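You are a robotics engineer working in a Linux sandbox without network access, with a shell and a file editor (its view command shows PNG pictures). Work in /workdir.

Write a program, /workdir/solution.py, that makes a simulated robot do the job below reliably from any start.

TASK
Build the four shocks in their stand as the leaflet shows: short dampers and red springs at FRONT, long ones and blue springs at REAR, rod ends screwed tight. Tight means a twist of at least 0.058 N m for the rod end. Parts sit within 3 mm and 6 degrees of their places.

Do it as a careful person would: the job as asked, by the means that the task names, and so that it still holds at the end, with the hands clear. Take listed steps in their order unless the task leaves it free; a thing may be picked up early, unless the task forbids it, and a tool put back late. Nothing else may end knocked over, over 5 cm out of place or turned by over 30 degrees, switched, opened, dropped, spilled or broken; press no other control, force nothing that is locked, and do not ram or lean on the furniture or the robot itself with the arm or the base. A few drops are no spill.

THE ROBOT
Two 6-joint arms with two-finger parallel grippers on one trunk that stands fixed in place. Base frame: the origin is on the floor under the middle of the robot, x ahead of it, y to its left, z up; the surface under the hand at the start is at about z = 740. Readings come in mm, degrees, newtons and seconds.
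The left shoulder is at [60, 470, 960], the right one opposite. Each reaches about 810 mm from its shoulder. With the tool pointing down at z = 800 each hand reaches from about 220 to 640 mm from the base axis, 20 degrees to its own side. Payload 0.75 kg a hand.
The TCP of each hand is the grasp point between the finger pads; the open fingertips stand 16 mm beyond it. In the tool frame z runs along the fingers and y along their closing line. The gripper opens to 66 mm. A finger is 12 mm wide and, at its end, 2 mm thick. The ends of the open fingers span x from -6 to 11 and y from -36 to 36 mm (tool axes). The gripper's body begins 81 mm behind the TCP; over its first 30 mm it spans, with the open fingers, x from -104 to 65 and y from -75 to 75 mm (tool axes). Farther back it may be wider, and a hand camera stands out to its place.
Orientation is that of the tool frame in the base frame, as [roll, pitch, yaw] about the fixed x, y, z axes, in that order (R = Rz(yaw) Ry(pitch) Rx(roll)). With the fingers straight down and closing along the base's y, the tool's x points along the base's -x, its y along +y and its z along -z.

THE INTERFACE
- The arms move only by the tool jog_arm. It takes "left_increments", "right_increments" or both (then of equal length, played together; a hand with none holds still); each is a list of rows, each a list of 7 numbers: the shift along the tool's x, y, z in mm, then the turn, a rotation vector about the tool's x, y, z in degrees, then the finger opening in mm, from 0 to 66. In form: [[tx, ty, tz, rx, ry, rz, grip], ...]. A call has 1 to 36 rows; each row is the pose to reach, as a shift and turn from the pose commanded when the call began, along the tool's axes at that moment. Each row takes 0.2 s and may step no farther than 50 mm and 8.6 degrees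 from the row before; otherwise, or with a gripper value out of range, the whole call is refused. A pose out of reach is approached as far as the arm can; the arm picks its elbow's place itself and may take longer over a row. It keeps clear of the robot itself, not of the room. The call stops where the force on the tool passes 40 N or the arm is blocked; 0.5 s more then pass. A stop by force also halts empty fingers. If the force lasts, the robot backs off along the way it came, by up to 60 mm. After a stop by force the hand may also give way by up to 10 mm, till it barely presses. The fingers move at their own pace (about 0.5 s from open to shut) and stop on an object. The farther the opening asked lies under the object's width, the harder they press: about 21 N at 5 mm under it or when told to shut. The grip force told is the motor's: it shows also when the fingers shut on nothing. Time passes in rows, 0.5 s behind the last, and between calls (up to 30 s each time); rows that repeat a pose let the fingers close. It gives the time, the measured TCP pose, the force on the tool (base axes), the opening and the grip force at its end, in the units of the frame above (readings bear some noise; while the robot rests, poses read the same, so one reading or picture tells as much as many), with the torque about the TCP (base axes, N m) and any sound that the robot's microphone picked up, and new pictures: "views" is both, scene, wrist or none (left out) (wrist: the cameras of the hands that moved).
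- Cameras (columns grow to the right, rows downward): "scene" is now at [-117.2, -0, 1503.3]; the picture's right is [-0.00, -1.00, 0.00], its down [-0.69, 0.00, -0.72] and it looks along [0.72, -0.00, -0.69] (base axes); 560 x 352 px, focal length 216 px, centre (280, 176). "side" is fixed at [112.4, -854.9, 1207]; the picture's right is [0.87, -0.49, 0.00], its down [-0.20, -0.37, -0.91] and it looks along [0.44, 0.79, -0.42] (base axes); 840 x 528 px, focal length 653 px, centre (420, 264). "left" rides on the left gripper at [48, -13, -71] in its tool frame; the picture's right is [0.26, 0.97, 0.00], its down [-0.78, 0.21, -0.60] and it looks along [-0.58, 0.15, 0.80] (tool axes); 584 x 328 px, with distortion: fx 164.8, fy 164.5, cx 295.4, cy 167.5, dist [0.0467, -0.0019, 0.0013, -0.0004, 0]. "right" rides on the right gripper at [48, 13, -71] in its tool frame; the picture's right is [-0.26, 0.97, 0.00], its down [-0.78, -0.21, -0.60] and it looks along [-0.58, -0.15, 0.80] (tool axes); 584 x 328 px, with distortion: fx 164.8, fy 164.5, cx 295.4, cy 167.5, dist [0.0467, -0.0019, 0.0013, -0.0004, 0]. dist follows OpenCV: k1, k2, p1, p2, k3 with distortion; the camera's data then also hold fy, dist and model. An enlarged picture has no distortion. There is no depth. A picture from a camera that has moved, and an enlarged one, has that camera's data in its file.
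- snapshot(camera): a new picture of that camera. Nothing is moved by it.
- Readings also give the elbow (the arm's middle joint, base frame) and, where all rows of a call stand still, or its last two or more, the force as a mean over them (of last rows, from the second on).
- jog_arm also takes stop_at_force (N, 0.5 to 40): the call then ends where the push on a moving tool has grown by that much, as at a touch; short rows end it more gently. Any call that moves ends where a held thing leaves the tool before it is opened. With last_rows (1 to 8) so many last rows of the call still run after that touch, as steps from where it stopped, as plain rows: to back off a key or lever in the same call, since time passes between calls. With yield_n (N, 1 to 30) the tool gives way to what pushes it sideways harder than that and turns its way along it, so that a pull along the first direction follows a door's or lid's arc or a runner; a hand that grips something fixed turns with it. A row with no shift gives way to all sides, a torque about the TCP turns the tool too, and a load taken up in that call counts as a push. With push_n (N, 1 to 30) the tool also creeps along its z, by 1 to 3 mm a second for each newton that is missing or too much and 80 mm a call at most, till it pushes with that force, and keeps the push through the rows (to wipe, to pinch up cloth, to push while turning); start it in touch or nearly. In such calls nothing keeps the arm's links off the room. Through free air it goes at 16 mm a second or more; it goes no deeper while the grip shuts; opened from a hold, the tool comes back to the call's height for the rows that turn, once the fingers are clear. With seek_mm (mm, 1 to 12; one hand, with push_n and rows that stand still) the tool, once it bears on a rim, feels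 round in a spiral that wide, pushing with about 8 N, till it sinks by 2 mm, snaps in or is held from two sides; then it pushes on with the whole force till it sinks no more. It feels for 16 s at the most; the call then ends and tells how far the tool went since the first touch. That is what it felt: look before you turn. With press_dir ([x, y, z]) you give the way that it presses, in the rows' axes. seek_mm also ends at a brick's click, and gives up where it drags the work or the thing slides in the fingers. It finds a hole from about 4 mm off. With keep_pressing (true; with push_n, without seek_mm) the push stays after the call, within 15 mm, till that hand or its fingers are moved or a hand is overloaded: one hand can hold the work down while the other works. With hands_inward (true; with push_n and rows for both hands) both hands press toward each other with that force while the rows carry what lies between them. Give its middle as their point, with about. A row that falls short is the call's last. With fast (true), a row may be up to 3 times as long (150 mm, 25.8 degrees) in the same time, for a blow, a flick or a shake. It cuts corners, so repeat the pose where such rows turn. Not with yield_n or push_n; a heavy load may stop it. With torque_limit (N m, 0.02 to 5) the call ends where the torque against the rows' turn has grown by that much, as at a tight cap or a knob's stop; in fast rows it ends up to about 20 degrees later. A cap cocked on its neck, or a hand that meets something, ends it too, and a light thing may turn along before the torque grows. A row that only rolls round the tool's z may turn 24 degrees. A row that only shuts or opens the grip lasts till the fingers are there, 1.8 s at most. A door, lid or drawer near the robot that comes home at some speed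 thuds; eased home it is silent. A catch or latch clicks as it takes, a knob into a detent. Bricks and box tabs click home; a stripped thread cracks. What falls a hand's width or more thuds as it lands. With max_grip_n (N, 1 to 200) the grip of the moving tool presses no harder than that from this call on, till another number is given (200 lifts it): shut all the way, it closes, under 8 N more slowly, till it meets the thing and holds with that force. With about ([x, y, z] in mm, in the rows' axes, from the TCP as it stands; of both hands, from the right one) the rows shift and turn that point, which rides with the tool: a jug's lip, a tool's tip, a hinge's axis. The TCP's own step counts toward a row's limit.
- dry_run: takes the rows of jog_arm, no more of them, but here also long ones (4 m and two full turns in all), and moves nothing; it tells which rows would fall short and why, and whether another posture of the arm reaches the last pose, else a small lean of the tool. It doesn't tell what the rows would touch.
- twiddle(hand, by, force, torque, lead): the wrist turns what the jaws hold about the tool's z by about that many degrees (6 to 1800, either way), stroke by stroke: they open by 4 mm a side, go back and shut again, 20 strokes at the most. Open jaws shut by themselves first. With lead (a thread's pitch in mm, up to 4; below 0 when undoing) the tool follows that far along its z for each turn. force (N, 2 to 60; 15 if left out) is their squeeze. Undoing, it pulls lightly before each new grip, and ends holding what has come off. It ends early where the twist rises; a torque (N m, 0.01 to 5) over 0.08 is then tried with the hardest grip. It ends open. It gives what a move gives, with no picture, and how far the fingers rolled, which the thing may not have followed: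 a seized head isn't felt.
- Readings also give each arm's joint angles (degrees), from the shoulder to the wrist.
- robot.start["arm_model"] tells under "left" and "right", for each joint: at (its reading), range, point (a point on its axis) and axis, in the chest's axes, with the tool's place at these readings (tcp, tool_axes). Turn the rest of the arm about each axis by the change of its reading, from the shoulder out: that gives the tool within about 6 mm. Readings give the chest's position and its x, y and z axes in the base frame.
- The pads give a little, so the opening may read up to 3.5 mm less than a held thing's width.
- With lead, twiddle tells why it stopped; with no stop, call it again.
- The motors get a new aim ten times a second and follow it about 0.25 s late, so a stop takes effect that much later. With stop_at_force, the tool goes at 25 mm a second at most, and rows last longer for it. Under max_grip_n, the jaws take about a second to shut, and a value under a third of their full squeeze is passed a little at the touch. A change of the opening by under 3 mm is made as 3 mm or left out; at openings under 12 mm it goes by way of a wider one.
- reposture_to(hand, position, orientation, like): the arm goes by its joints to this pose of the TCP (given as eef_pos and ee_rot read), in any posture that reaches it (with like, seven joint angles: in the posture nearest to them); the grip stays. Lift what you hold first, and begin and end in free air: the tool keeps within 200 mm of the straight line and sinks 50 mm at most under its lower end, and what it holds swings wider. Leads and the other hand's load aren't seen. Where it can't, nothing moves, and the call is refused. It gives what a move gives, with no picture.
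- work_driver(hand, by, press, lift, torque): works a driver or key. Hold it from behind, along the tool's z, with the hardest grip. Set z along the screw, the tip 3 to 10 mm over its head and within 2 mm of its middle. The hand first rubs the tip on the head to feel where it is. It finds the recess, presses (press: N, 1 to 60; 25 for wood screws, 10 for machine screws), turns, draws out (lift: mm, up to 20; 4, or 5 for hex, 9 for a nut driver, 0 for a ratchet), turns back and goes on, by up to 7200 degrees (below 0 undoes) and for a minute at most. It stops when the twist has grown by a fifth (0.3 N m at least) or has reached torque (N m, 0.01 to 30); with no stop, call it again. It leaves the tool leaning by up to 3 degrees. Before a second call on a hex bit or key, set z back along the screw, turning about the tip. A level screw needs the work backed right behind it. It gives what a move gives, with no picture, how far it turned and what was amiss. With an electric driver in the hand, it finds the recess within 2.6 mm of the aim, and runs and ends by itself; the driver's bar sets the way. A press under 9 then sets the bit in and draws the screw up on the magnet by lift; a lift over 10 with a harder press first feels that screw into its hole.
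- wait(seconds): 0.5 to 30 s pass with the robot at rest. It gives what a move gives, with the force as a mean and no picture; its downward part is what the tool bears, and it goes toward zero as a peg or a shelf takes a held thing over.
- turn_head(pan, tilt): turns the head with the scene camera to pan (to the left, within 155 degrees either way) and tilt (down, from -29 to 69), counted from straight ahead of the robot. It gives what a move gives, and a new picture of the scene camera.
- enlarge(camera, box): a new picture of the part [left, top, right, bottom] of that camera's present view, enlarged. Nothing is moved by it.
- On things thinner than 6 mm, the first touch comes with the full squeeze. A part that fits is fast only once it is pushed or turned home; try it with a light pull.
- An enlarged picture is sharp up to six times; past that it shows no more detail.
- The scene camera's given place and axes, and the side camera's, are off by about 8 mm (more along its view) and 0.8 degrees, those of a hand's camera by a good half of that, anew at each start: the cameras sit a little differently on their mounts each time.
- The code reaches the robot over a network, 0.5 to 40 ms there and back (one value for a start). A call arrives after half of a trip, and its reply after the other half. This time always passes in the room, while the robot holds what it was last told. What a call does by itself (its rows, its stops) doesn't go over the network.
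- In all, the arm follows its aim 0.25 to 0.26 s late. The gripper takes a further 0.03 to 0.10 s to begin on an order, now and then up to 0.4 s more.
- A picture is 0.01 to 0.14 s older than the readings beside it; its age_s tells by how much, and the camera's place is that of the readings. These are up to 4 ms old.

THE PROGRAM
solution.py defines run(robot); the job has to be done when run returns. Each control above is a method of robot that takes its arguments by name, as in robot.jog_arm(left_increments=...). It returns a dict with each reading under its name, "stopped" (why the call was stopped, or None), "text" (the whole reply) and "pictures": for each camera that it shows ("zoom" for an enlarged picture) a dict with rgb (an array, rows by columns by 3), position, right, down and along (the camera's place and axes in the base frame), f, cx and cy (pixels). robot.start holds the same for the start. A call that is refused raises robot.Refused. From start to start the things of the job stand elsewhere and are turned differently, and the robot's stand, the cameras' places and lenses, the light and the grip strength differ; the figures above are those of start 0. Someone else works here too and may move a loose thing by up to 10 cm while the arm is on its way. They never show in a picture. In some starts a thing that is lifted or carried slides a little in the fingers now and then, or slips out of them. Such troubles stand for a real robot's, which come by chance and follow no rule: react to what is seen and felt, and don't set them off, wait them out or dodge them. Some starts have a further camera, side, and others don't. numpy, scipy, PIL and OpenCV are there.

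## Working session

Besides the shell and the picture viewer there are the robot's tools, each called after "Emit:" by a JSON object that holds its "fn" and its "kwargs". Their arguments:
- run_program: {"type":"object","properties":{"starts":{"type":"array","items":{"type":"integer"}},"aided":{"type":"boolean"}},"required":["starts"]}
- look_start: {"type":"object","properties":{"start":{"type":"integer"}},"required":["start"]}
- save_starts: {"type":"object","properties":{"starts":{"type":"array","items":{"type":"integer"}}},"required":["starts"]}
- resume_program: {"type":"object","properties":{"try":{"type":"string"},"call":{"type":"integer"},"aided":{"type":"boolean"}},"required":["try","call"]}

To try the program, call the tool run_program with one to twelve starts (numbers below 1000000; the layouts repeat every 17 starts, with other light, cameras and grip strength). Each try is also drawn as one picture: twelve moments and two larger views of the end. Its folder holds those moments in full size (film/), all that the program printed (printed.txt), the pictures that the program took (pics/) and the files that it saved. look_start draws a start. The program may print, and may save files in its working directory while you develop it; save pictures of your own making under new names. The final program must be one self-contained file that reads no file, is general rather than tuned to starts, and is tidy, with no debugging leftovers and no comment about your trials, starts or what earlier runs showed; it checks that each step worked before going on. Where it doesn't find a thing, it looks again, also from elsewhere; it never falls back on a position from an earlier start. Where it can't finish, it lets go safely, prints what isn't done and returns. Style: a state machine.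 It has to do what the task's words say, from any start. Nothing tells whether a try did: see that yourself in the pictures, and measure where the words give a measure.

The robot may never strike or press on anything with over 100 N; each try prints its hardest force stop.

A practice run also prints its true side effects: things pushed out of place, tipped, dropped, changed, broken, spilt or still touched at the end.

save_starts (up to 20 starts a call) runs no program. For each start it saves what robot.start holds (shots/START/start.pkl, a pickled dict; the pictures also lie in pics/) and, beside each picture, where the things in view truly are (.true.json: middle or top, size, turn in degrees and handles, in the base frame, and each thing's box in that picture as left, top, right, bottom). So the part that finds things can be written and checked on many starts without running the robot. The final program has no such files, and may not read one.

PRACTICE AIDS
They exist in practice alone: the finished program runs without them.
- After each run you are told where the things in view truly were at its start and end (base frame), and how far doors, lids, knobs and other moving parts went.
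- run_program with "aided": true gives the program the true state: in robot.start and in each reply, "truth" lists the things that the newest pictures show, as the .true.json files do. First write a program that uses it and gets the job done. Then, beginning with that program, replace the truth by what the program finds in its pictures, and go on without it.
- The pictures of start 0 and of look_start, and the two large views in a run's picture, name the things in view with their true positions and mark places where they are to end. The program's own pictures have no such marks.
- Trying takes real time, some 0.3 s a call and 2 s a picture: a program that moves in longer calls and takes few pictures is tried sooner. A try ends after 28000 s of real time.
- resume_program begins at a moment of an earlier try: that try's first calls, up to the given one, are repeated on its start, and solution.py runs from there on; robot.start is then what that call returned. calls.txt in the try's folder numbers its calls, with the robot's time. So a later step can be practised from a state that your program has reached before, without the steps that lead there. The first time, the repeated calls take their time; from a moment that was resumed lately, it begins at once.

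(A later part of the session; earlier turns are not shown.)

```bash
cd /workdir; cat src/c_arm.py
```

```text
# ---------------------------------------------------------------- arms

class Arm:
    """One arm: its kinematics, their calibration, and moves that allow for the joints' friction.

    Joint vectors hold waist, shoulder, elbow, forearm roll, wrist pitch and wrist roll.
    """

    # Standard errors of the joint zeros, the camera's seat, the base's place, the links' flex and the base's tilt.
    DOUBT = np.r_[[3.0] * 6, [4.0] * 3, [0.5] * 3, 50.0, 50.0, 10.0, [1.0] * 3, 0.3, 0.3]
    # Per joint: lag = sag + sag per load + direction * (play + play per load), and how far each term is in doubt.
    FRICTION = np.array([[0, 0, 0.15, 0], [0, -1.65, 0.15, 1.15], [0, -0.3, 0.2, 0.2],
                         [0, -0.8, 0.2, 0.1], [0, -0.3, 0.2, 0.1], [0, 0, 0.2, 0]])
    FRICTION_DOUBT = np.outer([0.05, 0.3, 0.15, 0.12, 0.12, 0.08], [0.7, 1.0, 0.5, 0.7])

    def __init__(self, robot, side):
        self.robot, self.side = robot, side
        start = robot.start
        model = start["arm_model"][side]
        used = [0, 1, 3, 4, 5, 6]
        shoulder, elbow, wrist = np.array(model["point"])[[1, 3, 5]]
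        self.shoulder = shoulder + start["chest position"]
        self.lengths = norm(np.array([elbow - shoulder, wrist - elbow, model["tcp"] - wrist]))
        bend = angle(elbow - shoulder, Z) * np.sign((elbow - shoulder)[:2] @ (wrist - shoulder)[:2]) - model["at"][1]
        self.mirror = model["axis"][0][2]
        self.signs = np.array([self.mirror, 1, 1, self.mirror, 1, self.mirror])
        self.zeros = np.array([0, bend, -bend, 0, 0, 0])
        self.limits = np.array(model["range"])[used] + self.zeros[:, None]
        self.limits[2, 0], self.limits[4, 0] = 4.0, 2.0
        self.used = used
        self.calibration = np.zeros(len(self.DOUBT))
        self.sightings = []
        self.held, self.adrift = None, True
        self.drift = np.zeros(6)
        self.read(start)
        self.aim = self.forward(self.q)
        self.grip = self.gap
        camera, (p, R) = View(start["pictures"][side]), self.aim
        self.camera_seat = R.T @ (camera.p - p), R.T @ camera.R
        self.friction = self.FRICTION.copy()
        self.friction_doubt = np.array([np.diag(row ** 2) for row in self.FRICTION_DOUBT])

    # --- kinematics as the motors read them

    def chain(self, q):
        upper = rot_z(q[..., 0]) @ rot_y(q[..., 1])
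        fore = upper @ rot_y(q[..., 2])
        R = fore @ rot_z(q[..., 3]) @ rot_y(q[..., 4]) @ rot_z(q[..., 5])
        elbow = self.shoulder + self.lengths[0] * upper[..., 2]
        wrist = elbow + self.lengths[1] * fore[..., 2]
        return elbow, wrist, wrist + self.lengths[2] * R[..., 2], R

    def forward(self, q):
        return self.chain(q)[2:]

    def inverse(self, p, R):
        a, b, c = self.lengths
        d = p - c * R[..., 2] - self.shoulder
        elbow = np.degrees(np.arccos(np.clip((dot(d, d) - a * a - b * b) / (2 * a * b), -1, 1)))
        waist = atan2(d[..., 1], d[..., 0])
        shoulder = atan2(norm(d[..., :2]), d[..., 2]) - atan2(b * sin(elbow), a + b * cos(elbow))
        M = (rot_z(waist) @ rot_y(shoulder + elbow)).mT @ R
        return stack(waist, shoulder, elbow, atan2(M[..., 1, 2], M[..., 0, 2]),
                     atan2(norm(M[..., :2, 2]), M[..., 2, 2]), atan2(M[..., 2, 1], -M[..., 2, 0]))

    def load(self, q):
        """Gravity's lever on each joint, about 1 at full stretch."""
        elbow, wrist, p, R = self.chain(q)
        out, middle, moment = heading(q[..., 0]), (wrist + p) / 2, np.cross(R[..., 2], -Z)
        return stack(0, dot(middle - self.shoulder, out) / 600, dot(middle - elbow, out) / 350,
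                     dot(moment, unit(wrist - elbow)), dot(moment, (R @ rot_z(-q[..., 5]))[..., 1]), 0)

    # --- calibrated kinematics

    def flex(self, q, c):
        return c[:6] + np.r_[0, c[15], c[16], c[17], c[17], 0] * self.load(q)

    def to_world(self, p, c):
        return self.shoulder + (p - self.shoulder) @ rot([c[18], c[19], 0]).T + c[12:15] - MAT_HEIGHT * Z

    def model_pose(self, q, c):
        p, R = self.forward(q + self.flex(q, c))
        return self.to_world(p, c), rot([c[18], c[19], 0]) @ R

    def camera_in_tool(self, c=None):
        c = self.calibration if c is None else c
        return self.camera_seat[0] + c[6:9], rot(c[9:12]) @ self.camera_seat[1]

    def pose(self):
        """The hand's true pose in the world."""
        p, R = self.model_pose(self.q, self.calibration)
        return p + self.drift[:3], rot(self.drift[3:]) @ R

    def camera(self):
        (p, R), (seat, axes) = self.pose(), self.camera_in_tool()
        return p + R @ seat, R @ axes

    def joints(self, p, R):
        """The joint readings at which the hand truly has this pose."""
        c = self.calibration
        tilt = rot([c[18], c[19], 0]).T
        place = self.shoulder + (p - self.drift[:3] + MAT_HEIGHT * Z - c[12:15] - self.shoulder) @ tilt.T
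        q = self.inverse(place, tilt @ rot(-self.drift[3:]) @ R)
        return q - self.flex(q - c[:6], c)

    def links(self, q):
        """Points along the arm's two links, in the world."""
        elbow, wrist = self.chain(q)[:2]
        return self.to_world(np.r_[np.linspace(self.shoulder, elbow, 6), np.linspace(elbow, wrist, 8)], self.calibration)

    def margin(self, q):
        """Degrees left to the nearest joint limit or singular posture."""
        return np.minimum(q - self.limits[:, 0], self.limits[:, 1] - q).min(-1)

    def calibrate(self):
        def misfit(c):
            seat, axes = self.camera_in_tool(c)
            rows = [c / self.DOUBT]
            for q, seen_p, seen_R, errors in self.sightings:
                p, R = self.model_pose(q, c)
                rows.append(np.r_[seen_p - p - R @ seat, rotvec(seen_R @ (R @ axes).T)]
                            / np.hypot(errors, [0.3, 0.3, 0.3, 0.08, 0.08, 0.08]))
            return np.concatenate(rows)

        fit = least_squares(misfit, self.calibration, loss="soft_l1", f_scale=2.0, x_scale=self.DOUBT, max_nfev=15)
        self.calibration, self.drift = fit.x, np.zeros(6)
        return np.abs(fit.fun[len(fit.x):]).reshape(-1, 6).max(1)

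    # --- readings and pictures

    def read(self, reply):
        """Takes the joint angles from a reply, made finer by the pose that it gives."""
        q = np.array(reply[self.side + "_joint angles"])[self.used] * self.signs + self.zeros
        seen_p = np.array(reply[self.side + "_eef_pos"])
        seen_R = Rotation.from_euler("xyz", reply[self.side + "_ee_rot"], degrees=True).as_matrix()

        def misfit(joints):
            p, R = self.forward(joints)
            return np.r_[(seen_p - p) / 0.06, rotvec(seen_R @ R.T) / 0.04, (q - joints) / 0.04]

        error = misfit(q)
        slope = np.array([error - misfit(q + 0.01 * e) for e in np.eye(6)]).T / 0.01
        self.q = q + np.linalg.lstsq(slope, error, rcond=None)[0]
        self.gap = reply[self.side + "_finger_gap"]
        self.reply = reply

    def placed(self, picture, mat=None):
        """The picture as a view in the world; the pose read with it brings the joints up to date."""
        view = View(picture, mat)
        R = view.R @ self.camera_seat[1].T
        p = view.p - R @ self.camera_seat[0]
        self.q = self.q + wrap(self.inverse(p, R) - self.inverse(*self.forward(self.q)))
        view.p, view.R = self.camera()
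        self.hide_fingers(view)
        return view

    def hide_fingers(self, view):
        p, R = self.pose()
        for finger in finger_points(self.gap, zs=(16, 0, -20, -40, -54)):
            view.block(finger @ R.T + p, 0.6 * view.scale(p))

    def look(self, doubt=1.0):
        """A wide picture; where it shows the grid, the hand's pose is corrected by it."""
        view = self.placed(self.robot.snapshot(camera=self.side)["pictures"][self.side])
        view.errors = GridLocator(view).locate(doubt)
        if view.errors is not None and doubt <= 1:
            p, R = self.camera()
            known = np.array([0.6, 0.6, 0.6, 0.15, 0.15, 0.15]) ** 2
            gain = known / (known + view.errors ** 2)
            turn = gain[3:] * rotvec(view.R @ R.T)
            shift = gain[:3] * (view.p - p) + np.cross(np.radians(turn), self.pose()[0] - p)
            self.drift = self.drift + np.r_[shift, turn]
            view.p, view.R = self.camera()
        return view

    def enlarged(self, wide, middle, half):
        middle = np.clip(middle, half, wide.size - half)
        box = [int(round(x)) for x in np.r_[middle - half, middle + half]]
        return self.placed(self.robot.enlarge(camera=self.side, box=box)["pictures"]["zoom"], wide.mat).lit_like(wide)

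    def zoom(self, wide, points, margin=6.0, most=6.0):
        """An enlarged picture that holds these world points with a margin (mm) round them."""
        points = np.atleast_2d(points)
        wide.p, wide.R = self.camera()
        local = (points - wide.p) @ wide.R
        uv = wide.pixels(local)
        pad = margin * wide.focal[0] / max(local[:, 2].min(), 20.0)
        middle = (uv.min(0) + uv.max(0)) / 2
        half = wide.size / 2 * np.clip(((np.ptp(uv, axis=0) + 2 * pad) / wide.size).max(), 1 / most, 0.9)
        view = self.enlarged(wide, middle, half)
        view.demand = 0.25
        return view

    def panorama(self, power=4.2):
        """The half of the wide view that the shut fingers leave free, stitched from enlarged pictures."""
        wide = self.placed(self.robot.snapshot(camera=self.side)["pictures"][self.side])
        focal, half = power * wide.focal[0], wide.size / (2 * power)
        size = (focal * np.array([3.0, 1.1])).astype(int)
        lens = np.array([[focal, 0, 1.5 * focal], [0, focal, focal], [0, 0, 1]])
        rgb, best = np.zeros((size[1], size[0], 3), np.float32), np.zeros(size[::-1], np.uint8)
        inland = np.minimum.outer(*(np.minimum(np.arange(n), np.arange(n)[::-1]) for n in wide.size[::-1])).astype(np.uint8)
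        for v in np.linspace(half[1], wide.centre[1] - 0.5 * half[1], 3):
            for u in np.linspace(1.25 * half[0], wide.size[0] - 1.25 * half[0], 5):
                tile = self.enlarged(wide, np.array([u, v]), half)
                (fx, fy), (cx, cy) = tile.focal, tile.centre
                warp = lens @ self.camera()[1].T @ tile.R @ np.linalg.inv([[fx, 0, cx], [0, fy, cy], [0, 0, 1]])
                depth = cv2.warpPerspective(inland, warp, size)
                rgb[depth > best] = cv2.warpPerspective(tile.rgb, warp, size)[depth > best]
                best = np.maximum(best, depth)
        p, R = self.camera()
        view = View(dict(rgb=rgb, f=focal, cx=lens[0, 2] + 0.5, cy=lens[1, 2] + 0.5, position=p,
                         right=R[:, 0], down=R[:, 1], along=R[:, 2]), wide.mat)
        view.blocked[best < 2] = 255
        self.hide_fingers(view)
        view.errors = GridLocator(view).locate(1.0)
        view.rgb = cv2.convertScaleAbs(view.rgb)
        return view

    # --- moves

    def lag_terms(self, q, direction):
        load = self.load(q)
        return np.c_[np.ones(6), load, direction, direction * np.abs(load)]

    def lag(self, q, direction):
        """How far the command has to lead the joints while they slide that way (0: stay put)."""
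        return (self.friction * self.lag_terms(q, direction)).sum(1)

    def jitter(self, turning=True):
        """Standard error, in each joint, of the aim that the motors get; it is less while the aim does not turn."""
        p, R = self.forward(self.q)
        shaken = [self.inverse(p + 0.3 * e, R) for e in np.eye(3)] + [self.inverse(p, rot(0.25 * turning * e) @ R) for e in np.eye(3)]
        return norm(wrap(np.array(shaken) - self.inverse(p, R)).T)

    def learn_friction(self, lag, direction, pushed):
        terms, jitter = self.lag_terms(self.q, direction), self.jitter()
        for j in np.flatnonzero(pushed):
            doubt = self.friction_doubt[j] + np.diag((0.06 * self.FRICTION_DOUBT[j]) ** 2)
            variance = terms[j] @ doubt @ terms[j] + jitter[j] ** 2 + 0.06 ** 2
            surprise = lag[j] - self.friction[j] @ terms[j]
            gain = doubt @ terms[j] / (variance * max(1.0, surprise ** 2 / variance / 4))
            self.friction[j] += gain * surprise
            self.friction_doubt[j] = doubt - np.outer(gain, terms[j] @ doubt)

    def send(self, commands):
        """Plays (joints, opening) commands, one a row, with rows put between those too far apart."""
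        poses, (p0, R0) = [], self.aim
        for q, grip in commands:
            p, R = self.forward(np.clip(q, self.limits[:, 0] + 0.05, self.limits[:, 1] - 0.05))
            turn = rotvec(R0.T @ R)
            steps = int(max(norm(p - p0) / 48, norm(turn) / 8.4)) + 1
            poses += [(p0 + (p - p0) * k / steps, R0 @ rot(turn * k / steps), grip) for k in range(1, steps + 1)]
            p0, R0 = p, R
        while poses:
            count = len(poses) if len(poses) <= 36 else min(36, len(poses) - 6)
            (p0, R0), batch, poses = self.aim, poses[:count], poses[count:]
            far = [k for k, pose in enumerate(batch) if norm(rotvec(R0.T @ pose[1])) > 150]
            if far:
                batch, poses = batch[:far[0]], batch[far[0]:] + poses
            rows = [[*map(float, np.r_[R0.T @ (p - p0), rotvec(R0.T @ R)]), min(float(grip), 66.0)] for p, R, grip in batch]
            reply = self.robot.jog_arm(**{self.side + "_increments": rows})
            self.aim, self.grip = batch[-1][:2], batch[-1][2]
            self.read(reply)
            p, R = self.forward(self.q)
            if reply["stopped"] or norm(p - self.aim[0]) > 70 or norm(rotvec(R @ self.aim[1].T)) > 14:
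                self.aim, self.adrift = (p, R), True
                raise Trouble(f"the {self.side} arm was held up: {reply['stopped'] or 'it fell short'}")

    def anchor(self, q):
        """Goes to a posture by an absolute command, after which the aim is known exactly."""
        p, R = self.forward(q)
        joints = np.zeros(7)
        joints[self.used] = (q - self.zeros) * self.signs
        self.read(self.robot.reposture_to(hand=self.side, position=p.tolist(), like=joints.tolist(),
                                          orientation=Rotation.from_matrix(R).as_euler("xyz", degrees=True).tolist()))
        self.aim, self.adrift = (p, R), False

    def regain(self):
        """After a stop the aim is not known: lifts the hand clear and anchors it there."""
        if self.adrift:
            self.shift(45 * Z)
            self.anchor(self.q + self.lag(self.q, np.zeros(6)))

    def leading(self, path, grip):
        """The commands that draw the joints along these postures, and the way in which each joint slides last."""
        commands, last, direction = [], self.q, np.zeros(6)
        for q in path:
            step = q - last
            moving = np.abs(step) > 0.02
            direction = np.where(moving, np.sign(step), direction)
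            last = np.where(moving, q, last)
            commands.append((q + self.lag(q, direction), grip))
        return commands, direction

    def glide(self, path, grip=None, dwell=3, free=True):
        """Follows a list of joint postures and ends with the command in the middle of the joints' play."""
        grip = self.grip if grip is None else grip
        (commands, direction), goal = self.leading(path, grip), path[-1]
        self.send(commands + commands[-1:] * dwell + [(goal + self.lag(goal, np.zeros(6)), grip)])
        if free:
            self.learn_friction(commands[-1][0] - self.q, direction, (direction != 0) & (np.abs(self.q - goal) < 2.5))

    def relax(self):
        """Takes off whatever force the hand exerts."""
        self.send([(self.q + self.lag(self.q, np.zeros(6)), self.grip)])

    def line(self, poses, step=25.0, start=None):
        """Joint postures along straight pieces through these poses."""
        path, (p0, R0) = [], start or self.pose()
        for p, R in poses:
            turn = rotvec(R0.T @ R)
            steps = int(max(norm(p - p0) / step, norm(turn) / min(7.0, step))) + 1
            path += [self.joints(p0 + (p - p0) * k / steps, R0 @ rot(turn * k / steps)) for k in range(1, steps + 1)]
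            p0, R0 = p, R
        return path

    def sweep(self, q0, q1):
        """Postures along a straight line in the joints."""
        steps = int(max(np.abs(q1 - q0) / [3.5, 3.5, 4, 5, 5, 6.5])) + 1
        return [q0 + (q1 - q0) * k / steps for k in range(1, steps + 1)]

    def cone(self, point, pad, R, turn, step=7.0):
        """Postures that turn the tool from R round the upright through the point, with the pad on it, as far as the arm reaches."""
        attitudes = rot_z(np.linspace(0, turn, int(abs(turn) / step) + 2)[1:]) @ R
        postures = (self.joints(point - turned @ pad, turned) for turned in attitudes)
        return list(itertools.takewhile(lambda q: self.margin(q) > 0, postures)) or [self.q]

    def twist(self, readings=0):
        """The torque (N m) against a turn round the tool's z: as last read, or the mean with so many more readings."""
        torques = [self.reply[self.side + "_wrist_torque"]]
        for _ in range(readings):
            self.squeeze(self.grip, 1)
            torques.append(self.reply[self.side + "_wrist_torque"])
        twisted(self, [-dot(torque, self.forward(self.q)[1][:, 2]) for torque in torques])
        return -dot(np.mean(torques, 0), self.forward(self.q)[1][:, 2])

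    def turn(self, path, rows, twist, idle):
        """Turns what the fingers hold round the upright, so many rows at a time, till it resists with that twist (N m).

        idle holds the azimuths and readings of strokes that met no resistance. Returns whether the twist was met,
        and this stroke's readings; a thing that wedges the fingers open has met it sooner.
        """
        commands, gap, felt = self.leading(path, 0)[0], self.gap, []
        azimuths, readings = np.reshape(idle, (-1, 2)).T
        for k in range(0, len(commands), rows):
            self.send(commands[k:k + rows])
            R = self.pose()[1]
            weights = np.exp(-(wrap(azimuths - azimuth(R)) / 12) ** 2)
            mark = weights @ readings / (weights.sum() + 1) + twist * cos(leaning(R)) * (1 if self.gap < gap + 0.9 else 0.7)
            reading = self.twist(3) if self.twist() > mark - 0.035 else self.twist()
            DEV['mark'] = mark
            if reading > mark:
                return True, felt
            felt.append((azimuth(R), reading))
        return False, felt

    def bulk(self):
        """Points over the hand and what it holds, in the tool's frame."""
        return np.concatenate([gripper_points(self.gap)] + ([self.held.in_hand()] if self.held else []))

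    def body(self, q):
        """Points over the links, the hand and what it holds, in the world."""
        p, R = self.model_pose(q, self.calibration)
        return np.r_[self.bulk() @ R.T + p, self.links(q)]

    def berth(self, other, p, R):
        """How near this arm comes to the other one on its way to that pose."""
        busy = cKDTree(other.body(other.q))
        return min(busy.query(self.body(q))[0].min() for q in self.sweep(self.q, self.joints(p, R))[::-2])

    def over(self, p, R, ceiling):
        """The place straight over p at which the hand and what it holds clear the ceiling."""
        return p + max(ceiling - p[2] - (self.bulk() @ R[2]).min(), 0) * Z

    def rise(self, ceiling):
        p, R = self.pose()
        if self.over(p, R, ceiling)[2] > p[2] + 4:
            self.move(self.over(p, R, ceiling), R)

    def swing(self, p, R, ceiling, walls, grip=None):
        """Goes to a pose by the joints, with the shoulder raised wherever the way would dip under the ceiling or meet a wall."""
        path, bulk = np.array(self.sweep(self.q, self.joints(p, R))), self.bulk()
        raised = np.zeros(len(path))
        for k, q in enumerate(path[:-1]):
            spare = min(20, 7 * (k + 1), 7 * (len(path) - 1 - k))
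            while raised[k] < 40:
                place, axes = self.model_pose(q - raised[k] * np.eye(6)[1], self.calibration)
                points = bulk @ axes.T + place
                if points[:, 2].min() > ceiling + spare - 3 and walls.clearance(points) > spare / 2:
                    break
                raised[k] += 1
        apart = np.abs(np.subtract.outer(*[np.arange(len(path))] * 2))
        path[:-1, 1] -= (raised - 3 * apart).max(1)[:-1]
        self.glide(list(path), grip)

    def move(self, p, R, grip=None, step=25.0, free=True):
        self.glide(self.line([(p, R)], step), grip, free=free)

    def settle(self, p, R, within=0.4, tries=6, point=np.zeros(3), weights=(1, 1, 0.5)):
        """Corrects the pose until that point of the tool is within so many mm of its place."""
        for attempt in range(tries + 1):
            now_p, now_R = self.pose()
            error = norm((p + R @ point - now_p - now_R @ point) * weights)
            if attempt == tries or error < within and norm(rotvec(R @ now_R.T)) < 1.0:
                return error
            self.move(p, R)

    def squeeze(self, opening, rows=2):
        """Works the fingers alone; returns the gap that they come to."""
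        self.read(self.robot.jog_arm(**{self.side + "_increments": [[0.0] * 6 + [min(float(opening), 66.0)]] * rows}))
        self.grip = opening
        return self.gap

    def spot(self, point):
        """Where that point of the tool is in the world."""
        p, R = self.pose()
        return p + R @ point

    def shift(self, step):
        """Shifts the command without turning it, which keeps the aim steady."""
        p, R = self.aim
        self.send([(self.inverse(p + step, R), self.grip)])

    def lower(self, point, entry, R, depth, lead=0.0):
        """Lowers a point of the tool onto entry and up to depth beyond it; returns how deep it got.

        The steps keep within the fan of directions in which no joint has to turn back; lead starts them farther out.
        """
        out = unit((entry - self.shoulder) * [1, 1, 0])
        side = np.cross(Z, out)
        elbow, wrist = self.chain(self.joints(entry - R @ point, R))[:2]
        least, most = (link[2] / dot(link, out) for link in (wrist - elbow, wrist - self.shoulder))
        slant = min(-0.05, most - 0.15)
        start = entry - R @ point + 16 * (Z - slant * out) + lead * out - 2.8 * side
        for _ in range(3):
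            self.move(start + 8 * (Z - slant * out) - 3 * side, R)
            q = self.joints(start, R)
            sliding = np.sign(q - self.q) * [0, 0, 0, 1, 1, 1] + [1, 1, 1, 0, 0, 0]
            self.send([(q + self.lag(q, sliding), self.grip)] * 2)
            wide = dot(self.spot(point) - entry, out + slant * Z) - lead
            note("wide", wide)
            if -1.3 < wide < 2.5:
                break
            start = start - 0.8 * (wide - 0.4) * out
        parked, last_aside, stalled, lowest = False, np.inf, 0.0, np.inf
        while True:
            offset = self.spot(point) - entry
            trace(offset @ np.array([out, side, Z]).T)
            height, aside = offset[2], -dot(offset, side)
            if height < lowest - 0.4:
                lowest, stalled = height, 0.0
            if height < -depth or stalled > (4.5 if height < 2 else 9):
                return -height
            down = np.clip(0.3 * abs(height), 1.0, 2.5)
            wide = dot(offset, out) + slant * max(height, 0)
            outward = np.clip(slant * down * (height > 0) - 0.45 * (wide - 0.2) * (height > 0), (least - 0.15) * down, most * down)
            if parked or height < 0.5:
                sideways = 0.0
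            elif aside < 0.65:
                parked, sideways = True, -1.3
            else:
                sideways = np.clip(0.5 * (aside - 0.3), 0.2, 1.6) + 0.25 * (last_aside - aside < 0.1)
            self.shift(outward * out + sideways * side - down * Z)
            last_aside, stalled = aside, stalled + down


    def coax(self, point, entry, R, depth):
        """Works a tapered tip that has caught in its slot's mouth on in, turning it to and fro under a light push."""
        for turn in (5, -5, 9, -9):
            offset, turned = self.spot(point) - entry, rot_z(turn) @ R
            self.move(entry + offset * [-0.5, -0.5, 1] - 6 * Z - turned @ point, turned, free=False)
            note("coax", self.spot(point) - entry)
            if self.spot(point)[2] < entry[2] - 6:
                self.move(entry - (depth + 2) * Z - R @ point, R, free=False)
                break
        return (entry - self.spot(point))[2]
```

```bash
cd /workdir; cat src/f_plan.py; cat dev/hooks.py
```

```text
# ---------------------------------------------------------------- planning

TILTS = np.arange(-150.0, 151.0, 5.0)     # of the fingers against a part's axis
SPINS = np.arange(-180.0, 180.0, 7.5)     # of the fingers round it
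STROKE = 90.0
SPOTS = stack(np.array([290.0, 355.0, 420.0])[:, None], np.arange(-280.0, 281.0, 70.0), 0).reshape(-1, 3)
NEVER = 1000.0
PINCH_OPENING = 34
NUDGE, NUDGE_OPENING = 30.0, 7


class Hop(namedtuple("Hop", "cost arm part grasp goal slot pinch", defaults=[NEVER] + [None] * 6)):
    """One pick and place: the tool's attitude in the part's frame, the part as it is to end, and its slot if any.

    A pinch, given as the height on the part's axis, is a grasp that lets the part turn in the fingers.
    """

    def waist(self):
        return self.pinch or self.part.waist

    def opening(self):
        return PINCH_OPENING if self.pinch else self.part.opening

    def grasp_pose(self):
        R = self.part.R @ self.grasp
        return pads_at(self.part.at(self.waist()), R, self.part.floor()), R


class Nudge(Hop):
    """A push along the floor towards the goal, with the fingers nearly shut."""

    def opening(self):
        return NUDGE_OPENING

    def way(self):
        return unit((self.goal.p - self.part.p) * [1, 1, 0])

    def grasp_pose(self):
        R = self.part.R @ self.grasp
        return behind(self.part, self.way(), R), R


def behind(part, way, R):
    """The TCP that puts the fingertips just off the floor and just behind the part, for a push that way."""
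    body, floor = np.concatenate(part.hull()), part.floor()
    p = pads_at(np.r_[part.at(part.height / 2)[:2], floor], R, floor + 1.5)
    fingers = np.concatenate(finger_points(NUDGE_OPENING)) @ R.mT + p[..., None, :]
    front = np.where(fingers[..., 2] < body[:, 2].max() + 3, fingers @ way, -np.inf).max(-1)
    return p - (front - (body @ way).min() + 4)[..., None] * way


def pads_at(point, R, floor=0.0):
    """The TCP that puts the pads at the point, or higher where the fingertips would touch the floor."""
    dip = 5 * np.abs(R[..., 2, 2]) + 5.3 * np.abs(R[..., 2, 0])
    return point + np.maximum(floor + 0.8 + dip - point[2], 0)[..., None] * Z - R @ PAD


def posture_cost(arm, p, R):
    """Grows as the arm nears a joint limit, full stretch or a straight wrist."""
    q = arm.joints(p, R)
    room = stack(arm.margin(q) / 10, (q[..., 2] - 12) / 24, (q[..., 4] - 12) / 18).min(-1)
    return np.where(room > 0.15, 10 * np.clip(1 - room, 0, 1) ** 2, NEVER) + np.abs(q[..., 3]) / 90 + np.abs(q[..., 5]) / 120


def access_cost(arm, obstacles, p, R, gap, floor, leeway=0.0):
    """Cost of coming straight down to each pose from over the obstacles and working there with that opening."""
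    cost = posture_cost(arm, p, R)
    for lift in np.linspace(0, max(obstacles.ceiling() - floor, 20), 4)[1:]:
        fit = cost < NEVER
        cost[fit] = np.maximum(cost[fit], posture_cost(arm, p[fit] + lift * Z, R[fit]))
    fit, hand, floor = cost < NEVER, gripper_points(gap), min(floor, STAND_TOP)
    if fit.any():
        heights = R[fit][:, 2] @ hand.T + p[fit][:, 2:] + np.where(hand[:, 2] > -10, 7, -1) - floor
        room = np.min([obstacles.room(p[fit], R[fit], gap, floor) + leeway, heights.min(1),
                       1.5 * obstacles.peg_room(p[fit], R[fit], gap) + leeway / 3], 0)
        cost[fit] += np.where(room > 1.0, 14 * np.clip(1 - room / 8, 0, 1) ** 2, NEVER)
    return cost


def grasps(part):
    """The tool's attitudes in the part's frame, by tilt and spin; a rod end is held by its rim or by its faces."""
    return attitude(SPINS[::12] if part.kind == "rod end" else SPINS, TILTS[:, None])


def alike(part, cost):
    """For each grasp, the least cost among the grasps that hold the part in the same way."""
    if part.round:
        return np.broadcast_to(cost.min(-1, keepdims=True), cost.shape)
    return np.minimum(cost, np.roll(cost, cost.shape[-1] // 2, -1))


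def hold_costs(arm, obstacles, part, attitudes=None):
    """Cost, by attitude and grasp, of working on the part where it is; the attitudes turn it round its waist."""
    tools = (part.R[None] if attitudes is None else attitudes)[:, None, None] @ grasps(part)
    usable = (np.abs(tools[..., 2, 1]) < 0.1) & (tools[..., 2, 2] < -0.3)
    cost = np.full(usable.shape, NEVER)
    if usable.any():
        _, first, index = np.unique(np.round(tools[usable].reshape(-1, 9) @ np.sqrt(np.arange(2, 11)) ** 3, 5), True, True)
        R, floor = tools[usable][first], part.floor()
        cost[usable] = access_cost(arm, obstacles, pads_at(part.at(part.waist), R, floor), R, part.opening, floor)[index]
    return cost


def slot_costs(arm, obstacles, part):
    """Attitudes of a part at its place in the stand, and the cost of each grasp; a rod end needs room for a stroke."""
    attitudes = rot_z(SPINS) if part.kind == "rod end" else part.R[None]
    cost = hold_costs(arm, obstacles, part, attitudes)
    if part.kind == "rod end":
        sweep = np.array([np.roll(cost, k, 0) for k in range(int(STROKE / 7.5) + 1)])
        cost = 0.7 * sweep.max(0) + 0.3 * sweep.mean(0) + NEVER * (sweep.max(0) >= NEVER) + [0, 25, 0, 25]
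    if part.kind == "damper":
        cost = np.max([np.roll(cost, k, -1) for k in (-1, 0, 1)], 0)
    cost = cost + 0.25 * np.minimum(np.max([np.roll(cost, k, 1) for k in (-2, -1, 1, 2)], 0) - cost, 20).clip(0)
    backward = np.where((TILTS < -20) & (part.kind == "damper"), 25, NEVER)
    steep = np.where(part.kind == "rod end", 15 * (TILTS > 50), 0)
    return attitudes, cost + np.where(TILTS < 15, backward, ((TILTS - 32) / 14) ** 2 + steep)[:, None]


class Planner:
    """Chooses the next pick and place, by way of free slots or of the mat where one grasp does not do."""

    def __init__(self, arms, bench, failed):
        self.arms, self.bench, self.failed, self.memo = arms, bench, failed, {}

    def remembered(self, function, part, *arguments):
        key = function.__name__, part if part.kind == "damper" else str(part), arguments
        if key not in self.memo:
            self.memo[key] = function(part, *arguments)
        return self.memo[key]

    def surroundings(self, part, later):
        """The obstacles without that part; if later, with the shocks as they will stand when it is due."""
        kinds = KINDS[:KINDS.index(part.kind)] if later else []
        return self.bench.obstacles(part, more=[self.bench.due(index, kind) for index in range(4) for kind in kinds])

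    def shunned(self, part, tools):
        """Extra cost of the tool's attitudes that are like those of failed tries on the same spot."""
        tried = [R for point, R in self.failed if norm(point - part.at(part.middle)) < 15]
        return sum((12 * np.exp((np.sum(tools * R, (-1, -2)) - 3) / 0.15) for R in tried), np.zeros(tools.shape[:-2]))

    def access(self, hop):
        """The cost of reaching the hop's grasp, with the part as it is known now."""
        p, R = hop.grasp_pose()
        return access_cost(hop.arm, self.bench.obstacles(hop.part), p[None], R[None], hop.opening(), hop.part.floor(), 3.0)[0]

    def slot_options(self, part, index):
        """The poses of the part in that slot, and the cost by arm, pose and grasp."""
        goal = self.bench.due(index, part.kind, part.long if part.kind == "damper" else None)
        tables = [slot_costs(arm, self.surroundings(part, True), goal) for arm in self.arms]
        attitudes, costs = tables[0][0], np.array([cost for _, cost in tables])
        return [(goal, R, index) for R in attitudes], costs + self.shunned(goal, attitudes[:, None, None] @ grasps(goal))

    def free_spots(self, reach=36.0):
        obstacles = self.bench.obstacles()
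        around = np.concatenate([ring(radius, 5) for radius in np.arange(reach, 10, -18)])
        return [spot for spot in SPOTS if obstacles.clearance(around + spot) > 10]

    def stations(self, part, upright):
        """Places where the part may wait, like slot_options."""
        rests, options = part.rests()[:1 if upright else None], []
        if part.kind == "damper":
            options = [self.remembered(self.slot_options, part, index) for index in self.bench.vacant()]
            rests = [(height, rot_z(SPINS[::2]) @ part.R) for height, _ in rests[1:]]
        obstacles = self.surroundings(part if part.kind == "damper" else Part(part.kind, part.long), True)
        for spot in self.free_spots(36 if upright else max(36, part.waist)):
            for height, attitudes in rests:
                goal = part.resting(spot + height * Z, attitudes[0])
                goal.p[:2] += (spot - goal.at(part.waist))[:2]
                costs = np.array([hold_costs(arm, obstacles, goal, attitudes) for arm in self.arms])
                costs += self.shunned(goal, attitudes[:, None, None] @ grasps(goal)) + 2 * (spot[0] < 300)
                options.append(([(goal, R, None) for R in attitudes], costs))
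        return options

    def route(self, part, fetch=False, later=False):
        """The first hop of the part's cheapest way into the stand; if fetch, a hop to a place where it can wait."""
        bench, hop_cost = self.bench, 25 if part.kind == "damper" else 12
        options = [self.remembered(self.slot_options, part, index) for index in bench.wanting(part) if bench.parked(index) in (None, part)]
        if not options:
            return Hop()
        faces = np.array([0, 3, 0, 3]) if part.kind == "rod end" else 0
        start = np.array([hold_costs(arm, self.surroundings(part, later), part)[0] for arm in self.arms])
        start += faces + self.shunned(part, part.R @ grasps(part))
        places, costs = sum((item[0] for item in options), []), np.concatenate([item[1] for item in options], 1)
        onward = alike(part, costs.min(1))
        options = self.remembered(self.stations, part, part.upright()) if fetch or (start + onward).min() > hop_cost + 3 else []
        costs = costs + NEVER * fetch
        if options:
            waiting = np.concatenate([item[1] for item in options], 1)
            for _ in range(3):
                via = waiting + ((waiting + faces + onward[:, None]).min((0, 2, 3)) + hop_cost)[:, None, None]
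                onward = np.minimum(onward, alike(part, via.min(1)))
            places, costs = places + sum((item[0] for item in options), []), np.concatenate([costs, via], 1)
        total = start + alike(part, costs.min(1))
        side, tilt, spin = np.unravel_index(total.argmin(), total.shape)
        choice = np.where(alike(part, np.arange(total.shape[-1]) != spin), np.inf, costs[side, :, tilt])
        place, turned = np.unravel_index(choice.argmin(), choice.shape)
        (goal, R, slot), held = places[place], grasps(part)[tilt]
        goal = goal.resting(goal.at(part.waist), R @ held[turned] @ held[spin].T, part.waist)
        return Hop(total.min(), self.arms[side], part, held[spin], goal, slot)

    def pinch(self, part, obstacles):
        """A hop that brings a lying rod end out into the open, gripped any way round."""
        tools, floor, best = attitude(SPINS, TILTS[np.abs(TILTS - 5) < 48, None]), part.floor(), Hop()
        spots, crosswise = self.free_spots(), np.abs(tools[..., 1] @ part.R[:, 2])
        awkward = 10 * crosswise * np.sqrt(1 - crosswise ** 2) + 2 * crosswise + self.shunned(part, tools)
        for arm, waist in itertools.product(self.arms, (12.5, 4.0, 19.0)):
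            point = part.at(waist)
            start = access_cost(arm, obstacles, pads_at(point, tools, floor), tools, PINCH_OPENING, floor) + awkward
            start += (waist != 12.5) * (2 + NEVER * (crosswise > 0.4))
            for spot in sorted(spots, key=lambda spot: norm(spot - [365, -arm.mirror * 170, 0]))[:3 * (start.min() < best.cost)]:
                there = spot + (point[2] - floor) * Z
                end = access_cost(arm, obstacles, pads_at(there, tools), tools, PINCH_OPENING, 0)
                total = start + end.min(1, keepdims=True)
                lean, spin = np.unravel_index(total.argmin(), total.shape)
                if total.min() < best.cost:
                    grasp = part.R.T @ tools[lean, spin]
                    goal = part.resting(there, tools[lean, end[lean].argmin()] @ grasp.T, waist)
                    best = Hop(total.min(), arm, part, grasp, goal, None, waist)
        return best

    def hardship(self, part, obstacles):
        """How hard it is to get at the part where it lies."""
        far = min(norm((part.p - arm.shoulder)[:2]) for arm in self.arms)
        costs = [hold_costs(arm, obstacles, part).min() for arm in self.arms]
        costs += [self.pinch(part, obstacles).cost + 10] if part.kind == "rod end" else []
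        return min(40, *costs) + max(abs(far - 450) - 120, 0) / 4 + max(far - 680, 0)

    def nudge(self, part):
        """A hop that pushes a low part to where it is easier to get at; a damper's tab also turns as it rolls."""
        bench, floor, beads, best = self.bench, part.floor(), part.beads(), Hop()
        obstacles, tools = bench.obstacles(part), attitude(SPINS[::2], np.arange(-30.0, 61.0, 10.0)[:, None]).reshape(-1, 3, 3)
        before = self.hardship(part, obstacles)
        for way in heading(SPINS[::2]):
            goal = part.moved(part.p + NUDGE * way, part.R)
            goal.p[2] += min(bench.floor(goal.at(part.middle)) - floor, 0)
            track = beads[:, None, :3] + np.arange(8, NUDGE, 4)[:, None] * way
            pegs = norm((track[:, :, None] - obstacles.pegs)[..., :2]).min((1, 2), initial=np.inf) - obstacles.PEG
            if (np.minimum(obstacles.clearance(track, floor), pegs) < np.minimum(beads[:, 3], obstacles.ROOM) - 1.5).any():
                continue
            rolling = 12 * norm(np.cross(way, part.R[:, 2])) ** 4 * (part.kind == "damper")
            gain, start = before - self.hardship(goal, obstacles) + rolling, behind(part, way, tools)
            for arm in self.arms * int(gain > 5):
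                cost = np.max([access_cost(arm, obstacles, start + step * way, tools, NUDGE_OPENING, floor)
                               for step in np.linspace(0, NUDGE + 4, 5)], 0)
                cost += 8 * np.abs(tools[..., 1] @ way) + self.shunned(part, tools) + 20 * ramp(gain, 40, 0)
                if cost.min() < best.cost:
                    best = Nudge(cost.min(), arm, part, part.R.T @ tools[cost.argmin()], goal)
        return best

    def put_away(self, arm):
        """A hop that ends with a held damper in a vacant slot, or else with the part at rest on a free spot of the mat."""
        part, obstacles, best = arm.held, self.bench.obstacles(), Hop(np.inf)
        for index, flip in itertools.product(self.bench.vacant(), (0, 180) if part.kind == "damper" else ()):
            goal = self.bench.due(index, "damper", part.long)
            goal.R = rot_z(flip) @ goal.R
            R = goal.R @ part.seat[1].T
            cost = access_cost(arm, obstacles, (goal.p - R @ part.seat[0])[None], R[None], part.opening, 0)[0] + self.shunned(goal, R)
            if cost < min(best.cost, 24):
                best = Hop(cost, arm, part, part.seat[1].T, goal, index)
        if best.arm:
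            return best
        tools = attitude(SPINS, TILTS[np.abs(TILTS - 5) < 53, None])
        tilt = angle(tools @ part.seat[1][:, 2], Z)
        unrest = np.minimum(np.abs(tilt - 90), tilt + NEVER * (part.kind == "damper"))
        points = part.in_hand() @ tools.mT
        for spot in SPOTS:
            p = spot - points[..., 2].min(-1)[..., None] * Z
            cost = access_cost(arm, obstacles, p, tools, PINCH_OPENING, 0) + unrest / 2 + norm(spot - [355, -arm.mirror * 100, 0]) / 40
            cost += 5 * (obstacles.ROOM - obstacles.clearance(points + p[..., None, :]))
            cost += 2 * (obstacles.ROOM - obstacles.clearance(spread(part.height / 2 + 25, 12.0) + spot + 5 * Z))
            pick = np.unravel_index(cost.argmin(), cost.shape)
            if cost.min() < best.cost:
                goal = part.moved(p[pick] + tools[pick] @ part.seat[0], tools[pick] @ part.seat[1])
                best = Hop(cost.min(), arm, part, part.seat[1].T, goal, None, part.waist)
        return best

    def turning(self, index):
        """The hand and the stroke with which the rod end in that slot is best turned."""
        part = self.bench.shocks[index][-1]
        places, costs = self.slot_options(part, index)
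        side, place, tilt, spin = np.unravel_index(costs.argmin(), costs.shape)
        goal, R, _ = places[place]
        return Hop(costs.min(), self.arms[side], part, grasps(part)[tilt, spin], goal.moved(goal.p, R), index)

    def way_out(self, part, fetch=False):
        """The part's route; where that is poor, a pinch of a lying rod end or a nudge of a low part."""
        hop = self.route(part, fetch)
        if hop.cost > 50 and part.kind == "rod end" and not part.upright():
            pinch = self.pinch(part, self.bench.obstacles(part))
            hop = pinch._replace(cost=50 + pinch.cost) if 50 + pinch.cost < hop.cost else hop
        if hop.cost > 90 and (part.kind == "cup" or not part.upright()):
            nudge = self.nudge(part)
            hop = nudge._replace(cost=90 + nudge.cost / 5) if nudge.arm and 90 + nudge.cost / 5 < hop.cost else hop
        return hop

    def next_hop(self, kind):
        """The next hop towards mounting a part of that kind, or None."""
        bench = self.bench
        spare = [part for part in bench.loose if part.kind != "damper"]
        if kind == "damper":
            for part in spare:
                if bench.stand_slabs()[0].aside(part.p) < 170 and part.p[0] > bench.stand[0][0] - 50:
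                    later = self.route(part, later=True).cost
                    hop = self.way_out(part, fetch=True) if later > 15 else Hop()
                    if hop.cost < min(later - 3, NEVER):
                        return hop
        due = [part for part in bench.loose if part.kind == kind]
        if kind == "damper":
            due = [part for part in due if part.long] or due
        hop = min((self.way_out(part) for part in due), key=lambda hop: hop.cost, default=Hop())
        if hop.cost < NEVER:
            return hop
        goals = due + [bench.due(index, kind) for part in due for index in bench.wanting(part)]
        distances = {part: min((part.distance(goal) for goal in goals if goal is not part), default=np.inf) for part in spare}
        near = [part for part in spare if distances[part] < (110 if norm((SPOTS - part.at(part.waist))[:, :2]).min() > 10 else 45)]
        hops = (self.way_out(part, fetch=True) for part in sorted(near, key=distances.get))
        return next((hop for hop in hops if hop.cost < NEVER), None)


import pickle,time,os,sys,traceback,zlib
np.set_printoptions(precision=1,suppress=True,linewidth=200)
NOTES=[]; PICS={}; TRACE=[]; STROKES=[]; DEV={}
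def _f(x):
    if isinstance(x,(float,np.floating)): return '%.2f'%x if abs(x)<1 else '%.1f'%x
    if isinstance(x,np.ndarray): return '('+','.join('%.1f'%v for v in x.ravel())+')'
    return str(x)
def note(*a):
    NOTES.append(' '.join(map(_f,a))); open('notes.txt','a').write(NOTES[-1]+'\n')
def trace(x): TRACE.append(x)
def traced():
    t=[x for x in TRACE if x[2]<2.5][:1]+TRACE[-1:]; n=len(TRACE); TRACE.clear(); return '%d:'%n+''.join(map(_f,t))
def roll(A): return np.array(A.reply[A.side+'_wrist_torque'])@A.forward(A.q)[1][:,2]
TW=[]
def twisted(A,t):
    if len(t)>1: TW[-1]='['+'/'.join('%d'%round(100*x) for x in t)+']'
    elif DEV.get('lastn')!=DEV['robot'].n: TW.append('%d'%round(100*t[0]))
    DEV['lastn']=DEV['robot'].n
def stroked(A,start,now,error,gap,stopped): STROKES.append('%.0f>%.0f e%.1f g%.1f/%.1f t%s%s'%(start,now,error,gap,A.gap,','.join(TW),' MET%d'%round(100*DEV['mark']) if stopped else '')); TW.clear()
def near(d):
    if d<75: note('NEAR',d,[x.name for x in traceback.extract_stack()[-6:-2]])
def strokes():
    t='\n   '+' | '.join(STROKES); STROKES.clear(); return t
def dump(v):
    return dict(v.__dict__,rgb=cv2.imencode('.jpg',np.clip(v.rgb,0,255).astype(np.uint8),[1,96,cv2.IMWRITE_JPEG_SAMPLING_FACTOR,cv2.IMWRITE_JPEG_SAMPLING_FACTOR_444])[1],blocked=cv2.imencode('.png',(v.blocked>127).astype(np.uint8))[1],maps={})
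def keep(name,v,shape=None,p=None,R=None):
    PICS['%d h%d %s'%(len(PICS),DEV['job'].hops,name)]=(dump(v),None if shape is None else outline(v,shape,p,R)[0]@R.T+p,(p,R))
def shot(job,views):
    for v in views: keep('pano',v)
    note('  parts',' '.join('%s%s(%d,%d,%d)'%(short(p),'' if p.upright() else '_',*p.at(p.height/2)) for p in job.bench.loose))
def short(p):
    c={'damper':'d','spring':'s','cup':'c','rod end':'e'}[p.kind]; return c.upper() if p.long else c
def describe(h):
    f=lambda R:'%d/%d'%(round(azimuth(R)),round(atan2(-R[2,0],-R[2,2])))
    return '%s%s(%d,%d) %s %s>%s%s c%.0f @%d'%(short(h.part),'' if h.part.upright() else '_',*h.part.at(h.part.waist)[:2],h.arm.side[0].upper()+'N'*isinstance(h,Nudge)+('P%d'%h.pinch if h.pinch else ''),f(h.part.R@h.grasp),f(h.goal.R@h.grasp),'#%d'%h.slot if h.slot is not None else '(%d,%d)'%tuple(h.goal.at(h.goal.waist)[:2])+'_'*(not h.goal.upright()),h.cost,DEV['robot'].n)
class Count:
    def __init__(s,robot,n=0): s.r=robot; s.n=n; s.start=robot.start; s.Refused=robot.Refused
    def __getattr__(s,k):
        f=getattr(s.__dict__['r'],k)
        def g(**a):
            s.n+=1; r=f(**a)
            if r.get('stopped'): note('STOPPED',s.n,str(r['stopped'])[:150],[x.name for x in traceback.extract_stack()[-7:-1]])
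            for l in r.get('text','').split('\n'):
                if l.lower().startswith(('sound','heard')) or 'sound' in l.split(':')[0]: note('SOUND',s.n,l[:100],[x.name for x in traceback.extract_stack()[-5:-1]])
            return r
        return g
def checkpoint(job):
    robot=DEV['robot']
    class Pk(pickle.Pickler):
        def persistent_id(s,o): return 'robot' if o is robot else o.__name__ if isinstance(o,type) and globals().get(o.__name__) is o and o.__module__==Count.__module__ else None
    for A in job.arms: A.reply={k:v for k,v in A.reply.items() if k!='pictures'}
    with open('ck%d.pkl'%(job.hops+1),'wb') as f: Pk(f).dump((robot.n,job))
def restore(path,robot):
    class Up(pickle.Unpickler):
        def persistent_load(s,k): return robot if k=='robot' else globals()[k]
    robot.n,obj=Up(open(path,'rb')).load()
    if not hasattr(obj,"askew"): obj.askew=[False]*4
    return obj
RESUME=None; UNTIL=999
_choose=Job.choose
def _ch(self):
    if self.hops>=UNTIL: checkpoint(self); return self.finish
    return _choose(self)
_ch.__name__='choose'; Job.choose=_ch
def run(robot):
    robot=DEV['robot']=Count(robot); t=time.time()
    try:
        job=DEV['job']=restore(RESUME,robot) if RESUME else Job(robot)
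        job.run(job.choose if RESUME else job.calibrate)
    except Exception: note('CRASH',traceback.format_exc()[-700:])
    finally:
        pickle.dump((PICS,DEV.get('tw',[])),open('log.pkl','wb'))
        print('hops',DEV['job'].hops,'calls',robot.n,'%.0f s cpu %.0f mem %d'%(time.time()-t,time.process_time(),__import__('resource').getrusage(0).ru_maxrss/1024),[n[8:90] for n in NOTES if n.startswith('TROUBLE')][:6],[n[:110] for n in NOTES if n.startswith(('STOPPED','SOUND'))][:4],[n for n in NOTES if n.startswith('CRASH')])
```

```bash
cd /workdir; cat exp/c2.py; python3 exp/c2.py 060; python3 exp/c2.py 059 2>&1 | tail -40
```

```text
exec(open('/workdir/exp/lib.py').read())
import re
rows=[]
for path in sorted(glob.glob('/workdir/runs/0[56][015]_start*/log.pkl')):
    run=path.split('/')[3]
    if run[:3] not in sys.argv[1:]: continue
    P=pickle.load(open(path,'rb'))[0]; L=open(path[:-7]+'notes.txt').read().split('\n')
    for i,l in enumerate(L):
        if not l.startswith('screwed'): continue
        k=max(j for j in range(i) if L[j].startswith('HOP')); hop=L[k]
        if 'turn' in hop or any(x.startswith('screwed') for x in L[k:i]): continue
        h=int(hop.split()[1]); first,lean=map(int,re.search(r'>(-?\d+)/(\d+)#',hop).groups()); total=90; prev=first-90
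        for s in L[i+1].strip().split(' | '):
            a,b=map(int,s.split()[0].split('>')); total+=90*round((a-prev)/90)+prev-b; prev=b
        items=[v for k,v in P.items() if 'h%d seated'%h in k][:2]
        if not items: continue
        p,R=items[-1][2]; end=Part('rod end',False,p,R)
        views=[undump(v[0]).masked(end.hull()) for v in items]
        q,S,score,share=locate(views,CUP_EDGES,[(p-13.8*R[:,2],R)],spread(7,1.0),[2,2,1,3,3,0.1],9)
        z=float(re.search(r',(-?[\d.]+)\)',[x for x in L[i:] if x.startswith('seated')][0]).group(1))
        rows.append((total,'%d %s%s/%d %.2f %.1f'%(total,run[1:3]+run[-2:],hop.split('#')[1][0].join('#'+hop.split()[3][0]),lean,(p-q-14*S[:,2])@R[:,2],z)))
print(' | '.join(r for _,r in sorted(rows)))
1172 6071#1L/45 1.91 1.9 | 1620 6068#1L/40 0.99 1.1 | 1820 6069#2R/45 0.47 0.7 | 1979 6077#2R/45 0.28 0.5 | 1980 6080#2R/30 0.02 0.1 | 2155 6071#0L/35 -0.13 -0.1 | 2160 6068#0L/35 0.11 0.3 | 2172 6080#1L/35 -0.16 -0.3 | 2183 6070#3R/35 -0.11 -0.2 | 2191 6069#3R/30 -0.05 -0.2 | 2195 6069#1L/25 0.04 0.1 | 2199 6068#2R/25 -0.02 -0.2 | 2200 6077#1L/25 0.29 0.2 | 2204 6083#0L/30 0.26 0.6 | 2206 6068#3R/20 -0.26 -0.5 | 2206 6083#3R/20 0.04 -0.1 | 2207 6077#3R/35 -0.16 -0.4 | 2208 6077#0L/20 -0.09 -0.2 | 2211 6071#3R/30 -0.16 -0.5 | 2212 6080#3R/25 -0.14 -0.3 | 2212 6083#2R/25 -0.04 -0.1 | 2213 6084#0L/25 -0.17 -0.3 | 2214 6080#0L/25 -0.38 -0.3 | 2216 6070#0L/25 -0.03 -0.2 | 2221 6070#1L/25 0.05 -0.1 | 2225 6084#3R/20 -0.10 -0.4 | 2232 6084#1L/35 -0.11 -0.1 | 2234 6083#1R/25 0.02 0.1 | 2234 6084#2R/25 0.08 -0.2 | 2238 6069#0L/25 -0.19 -0.4
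```

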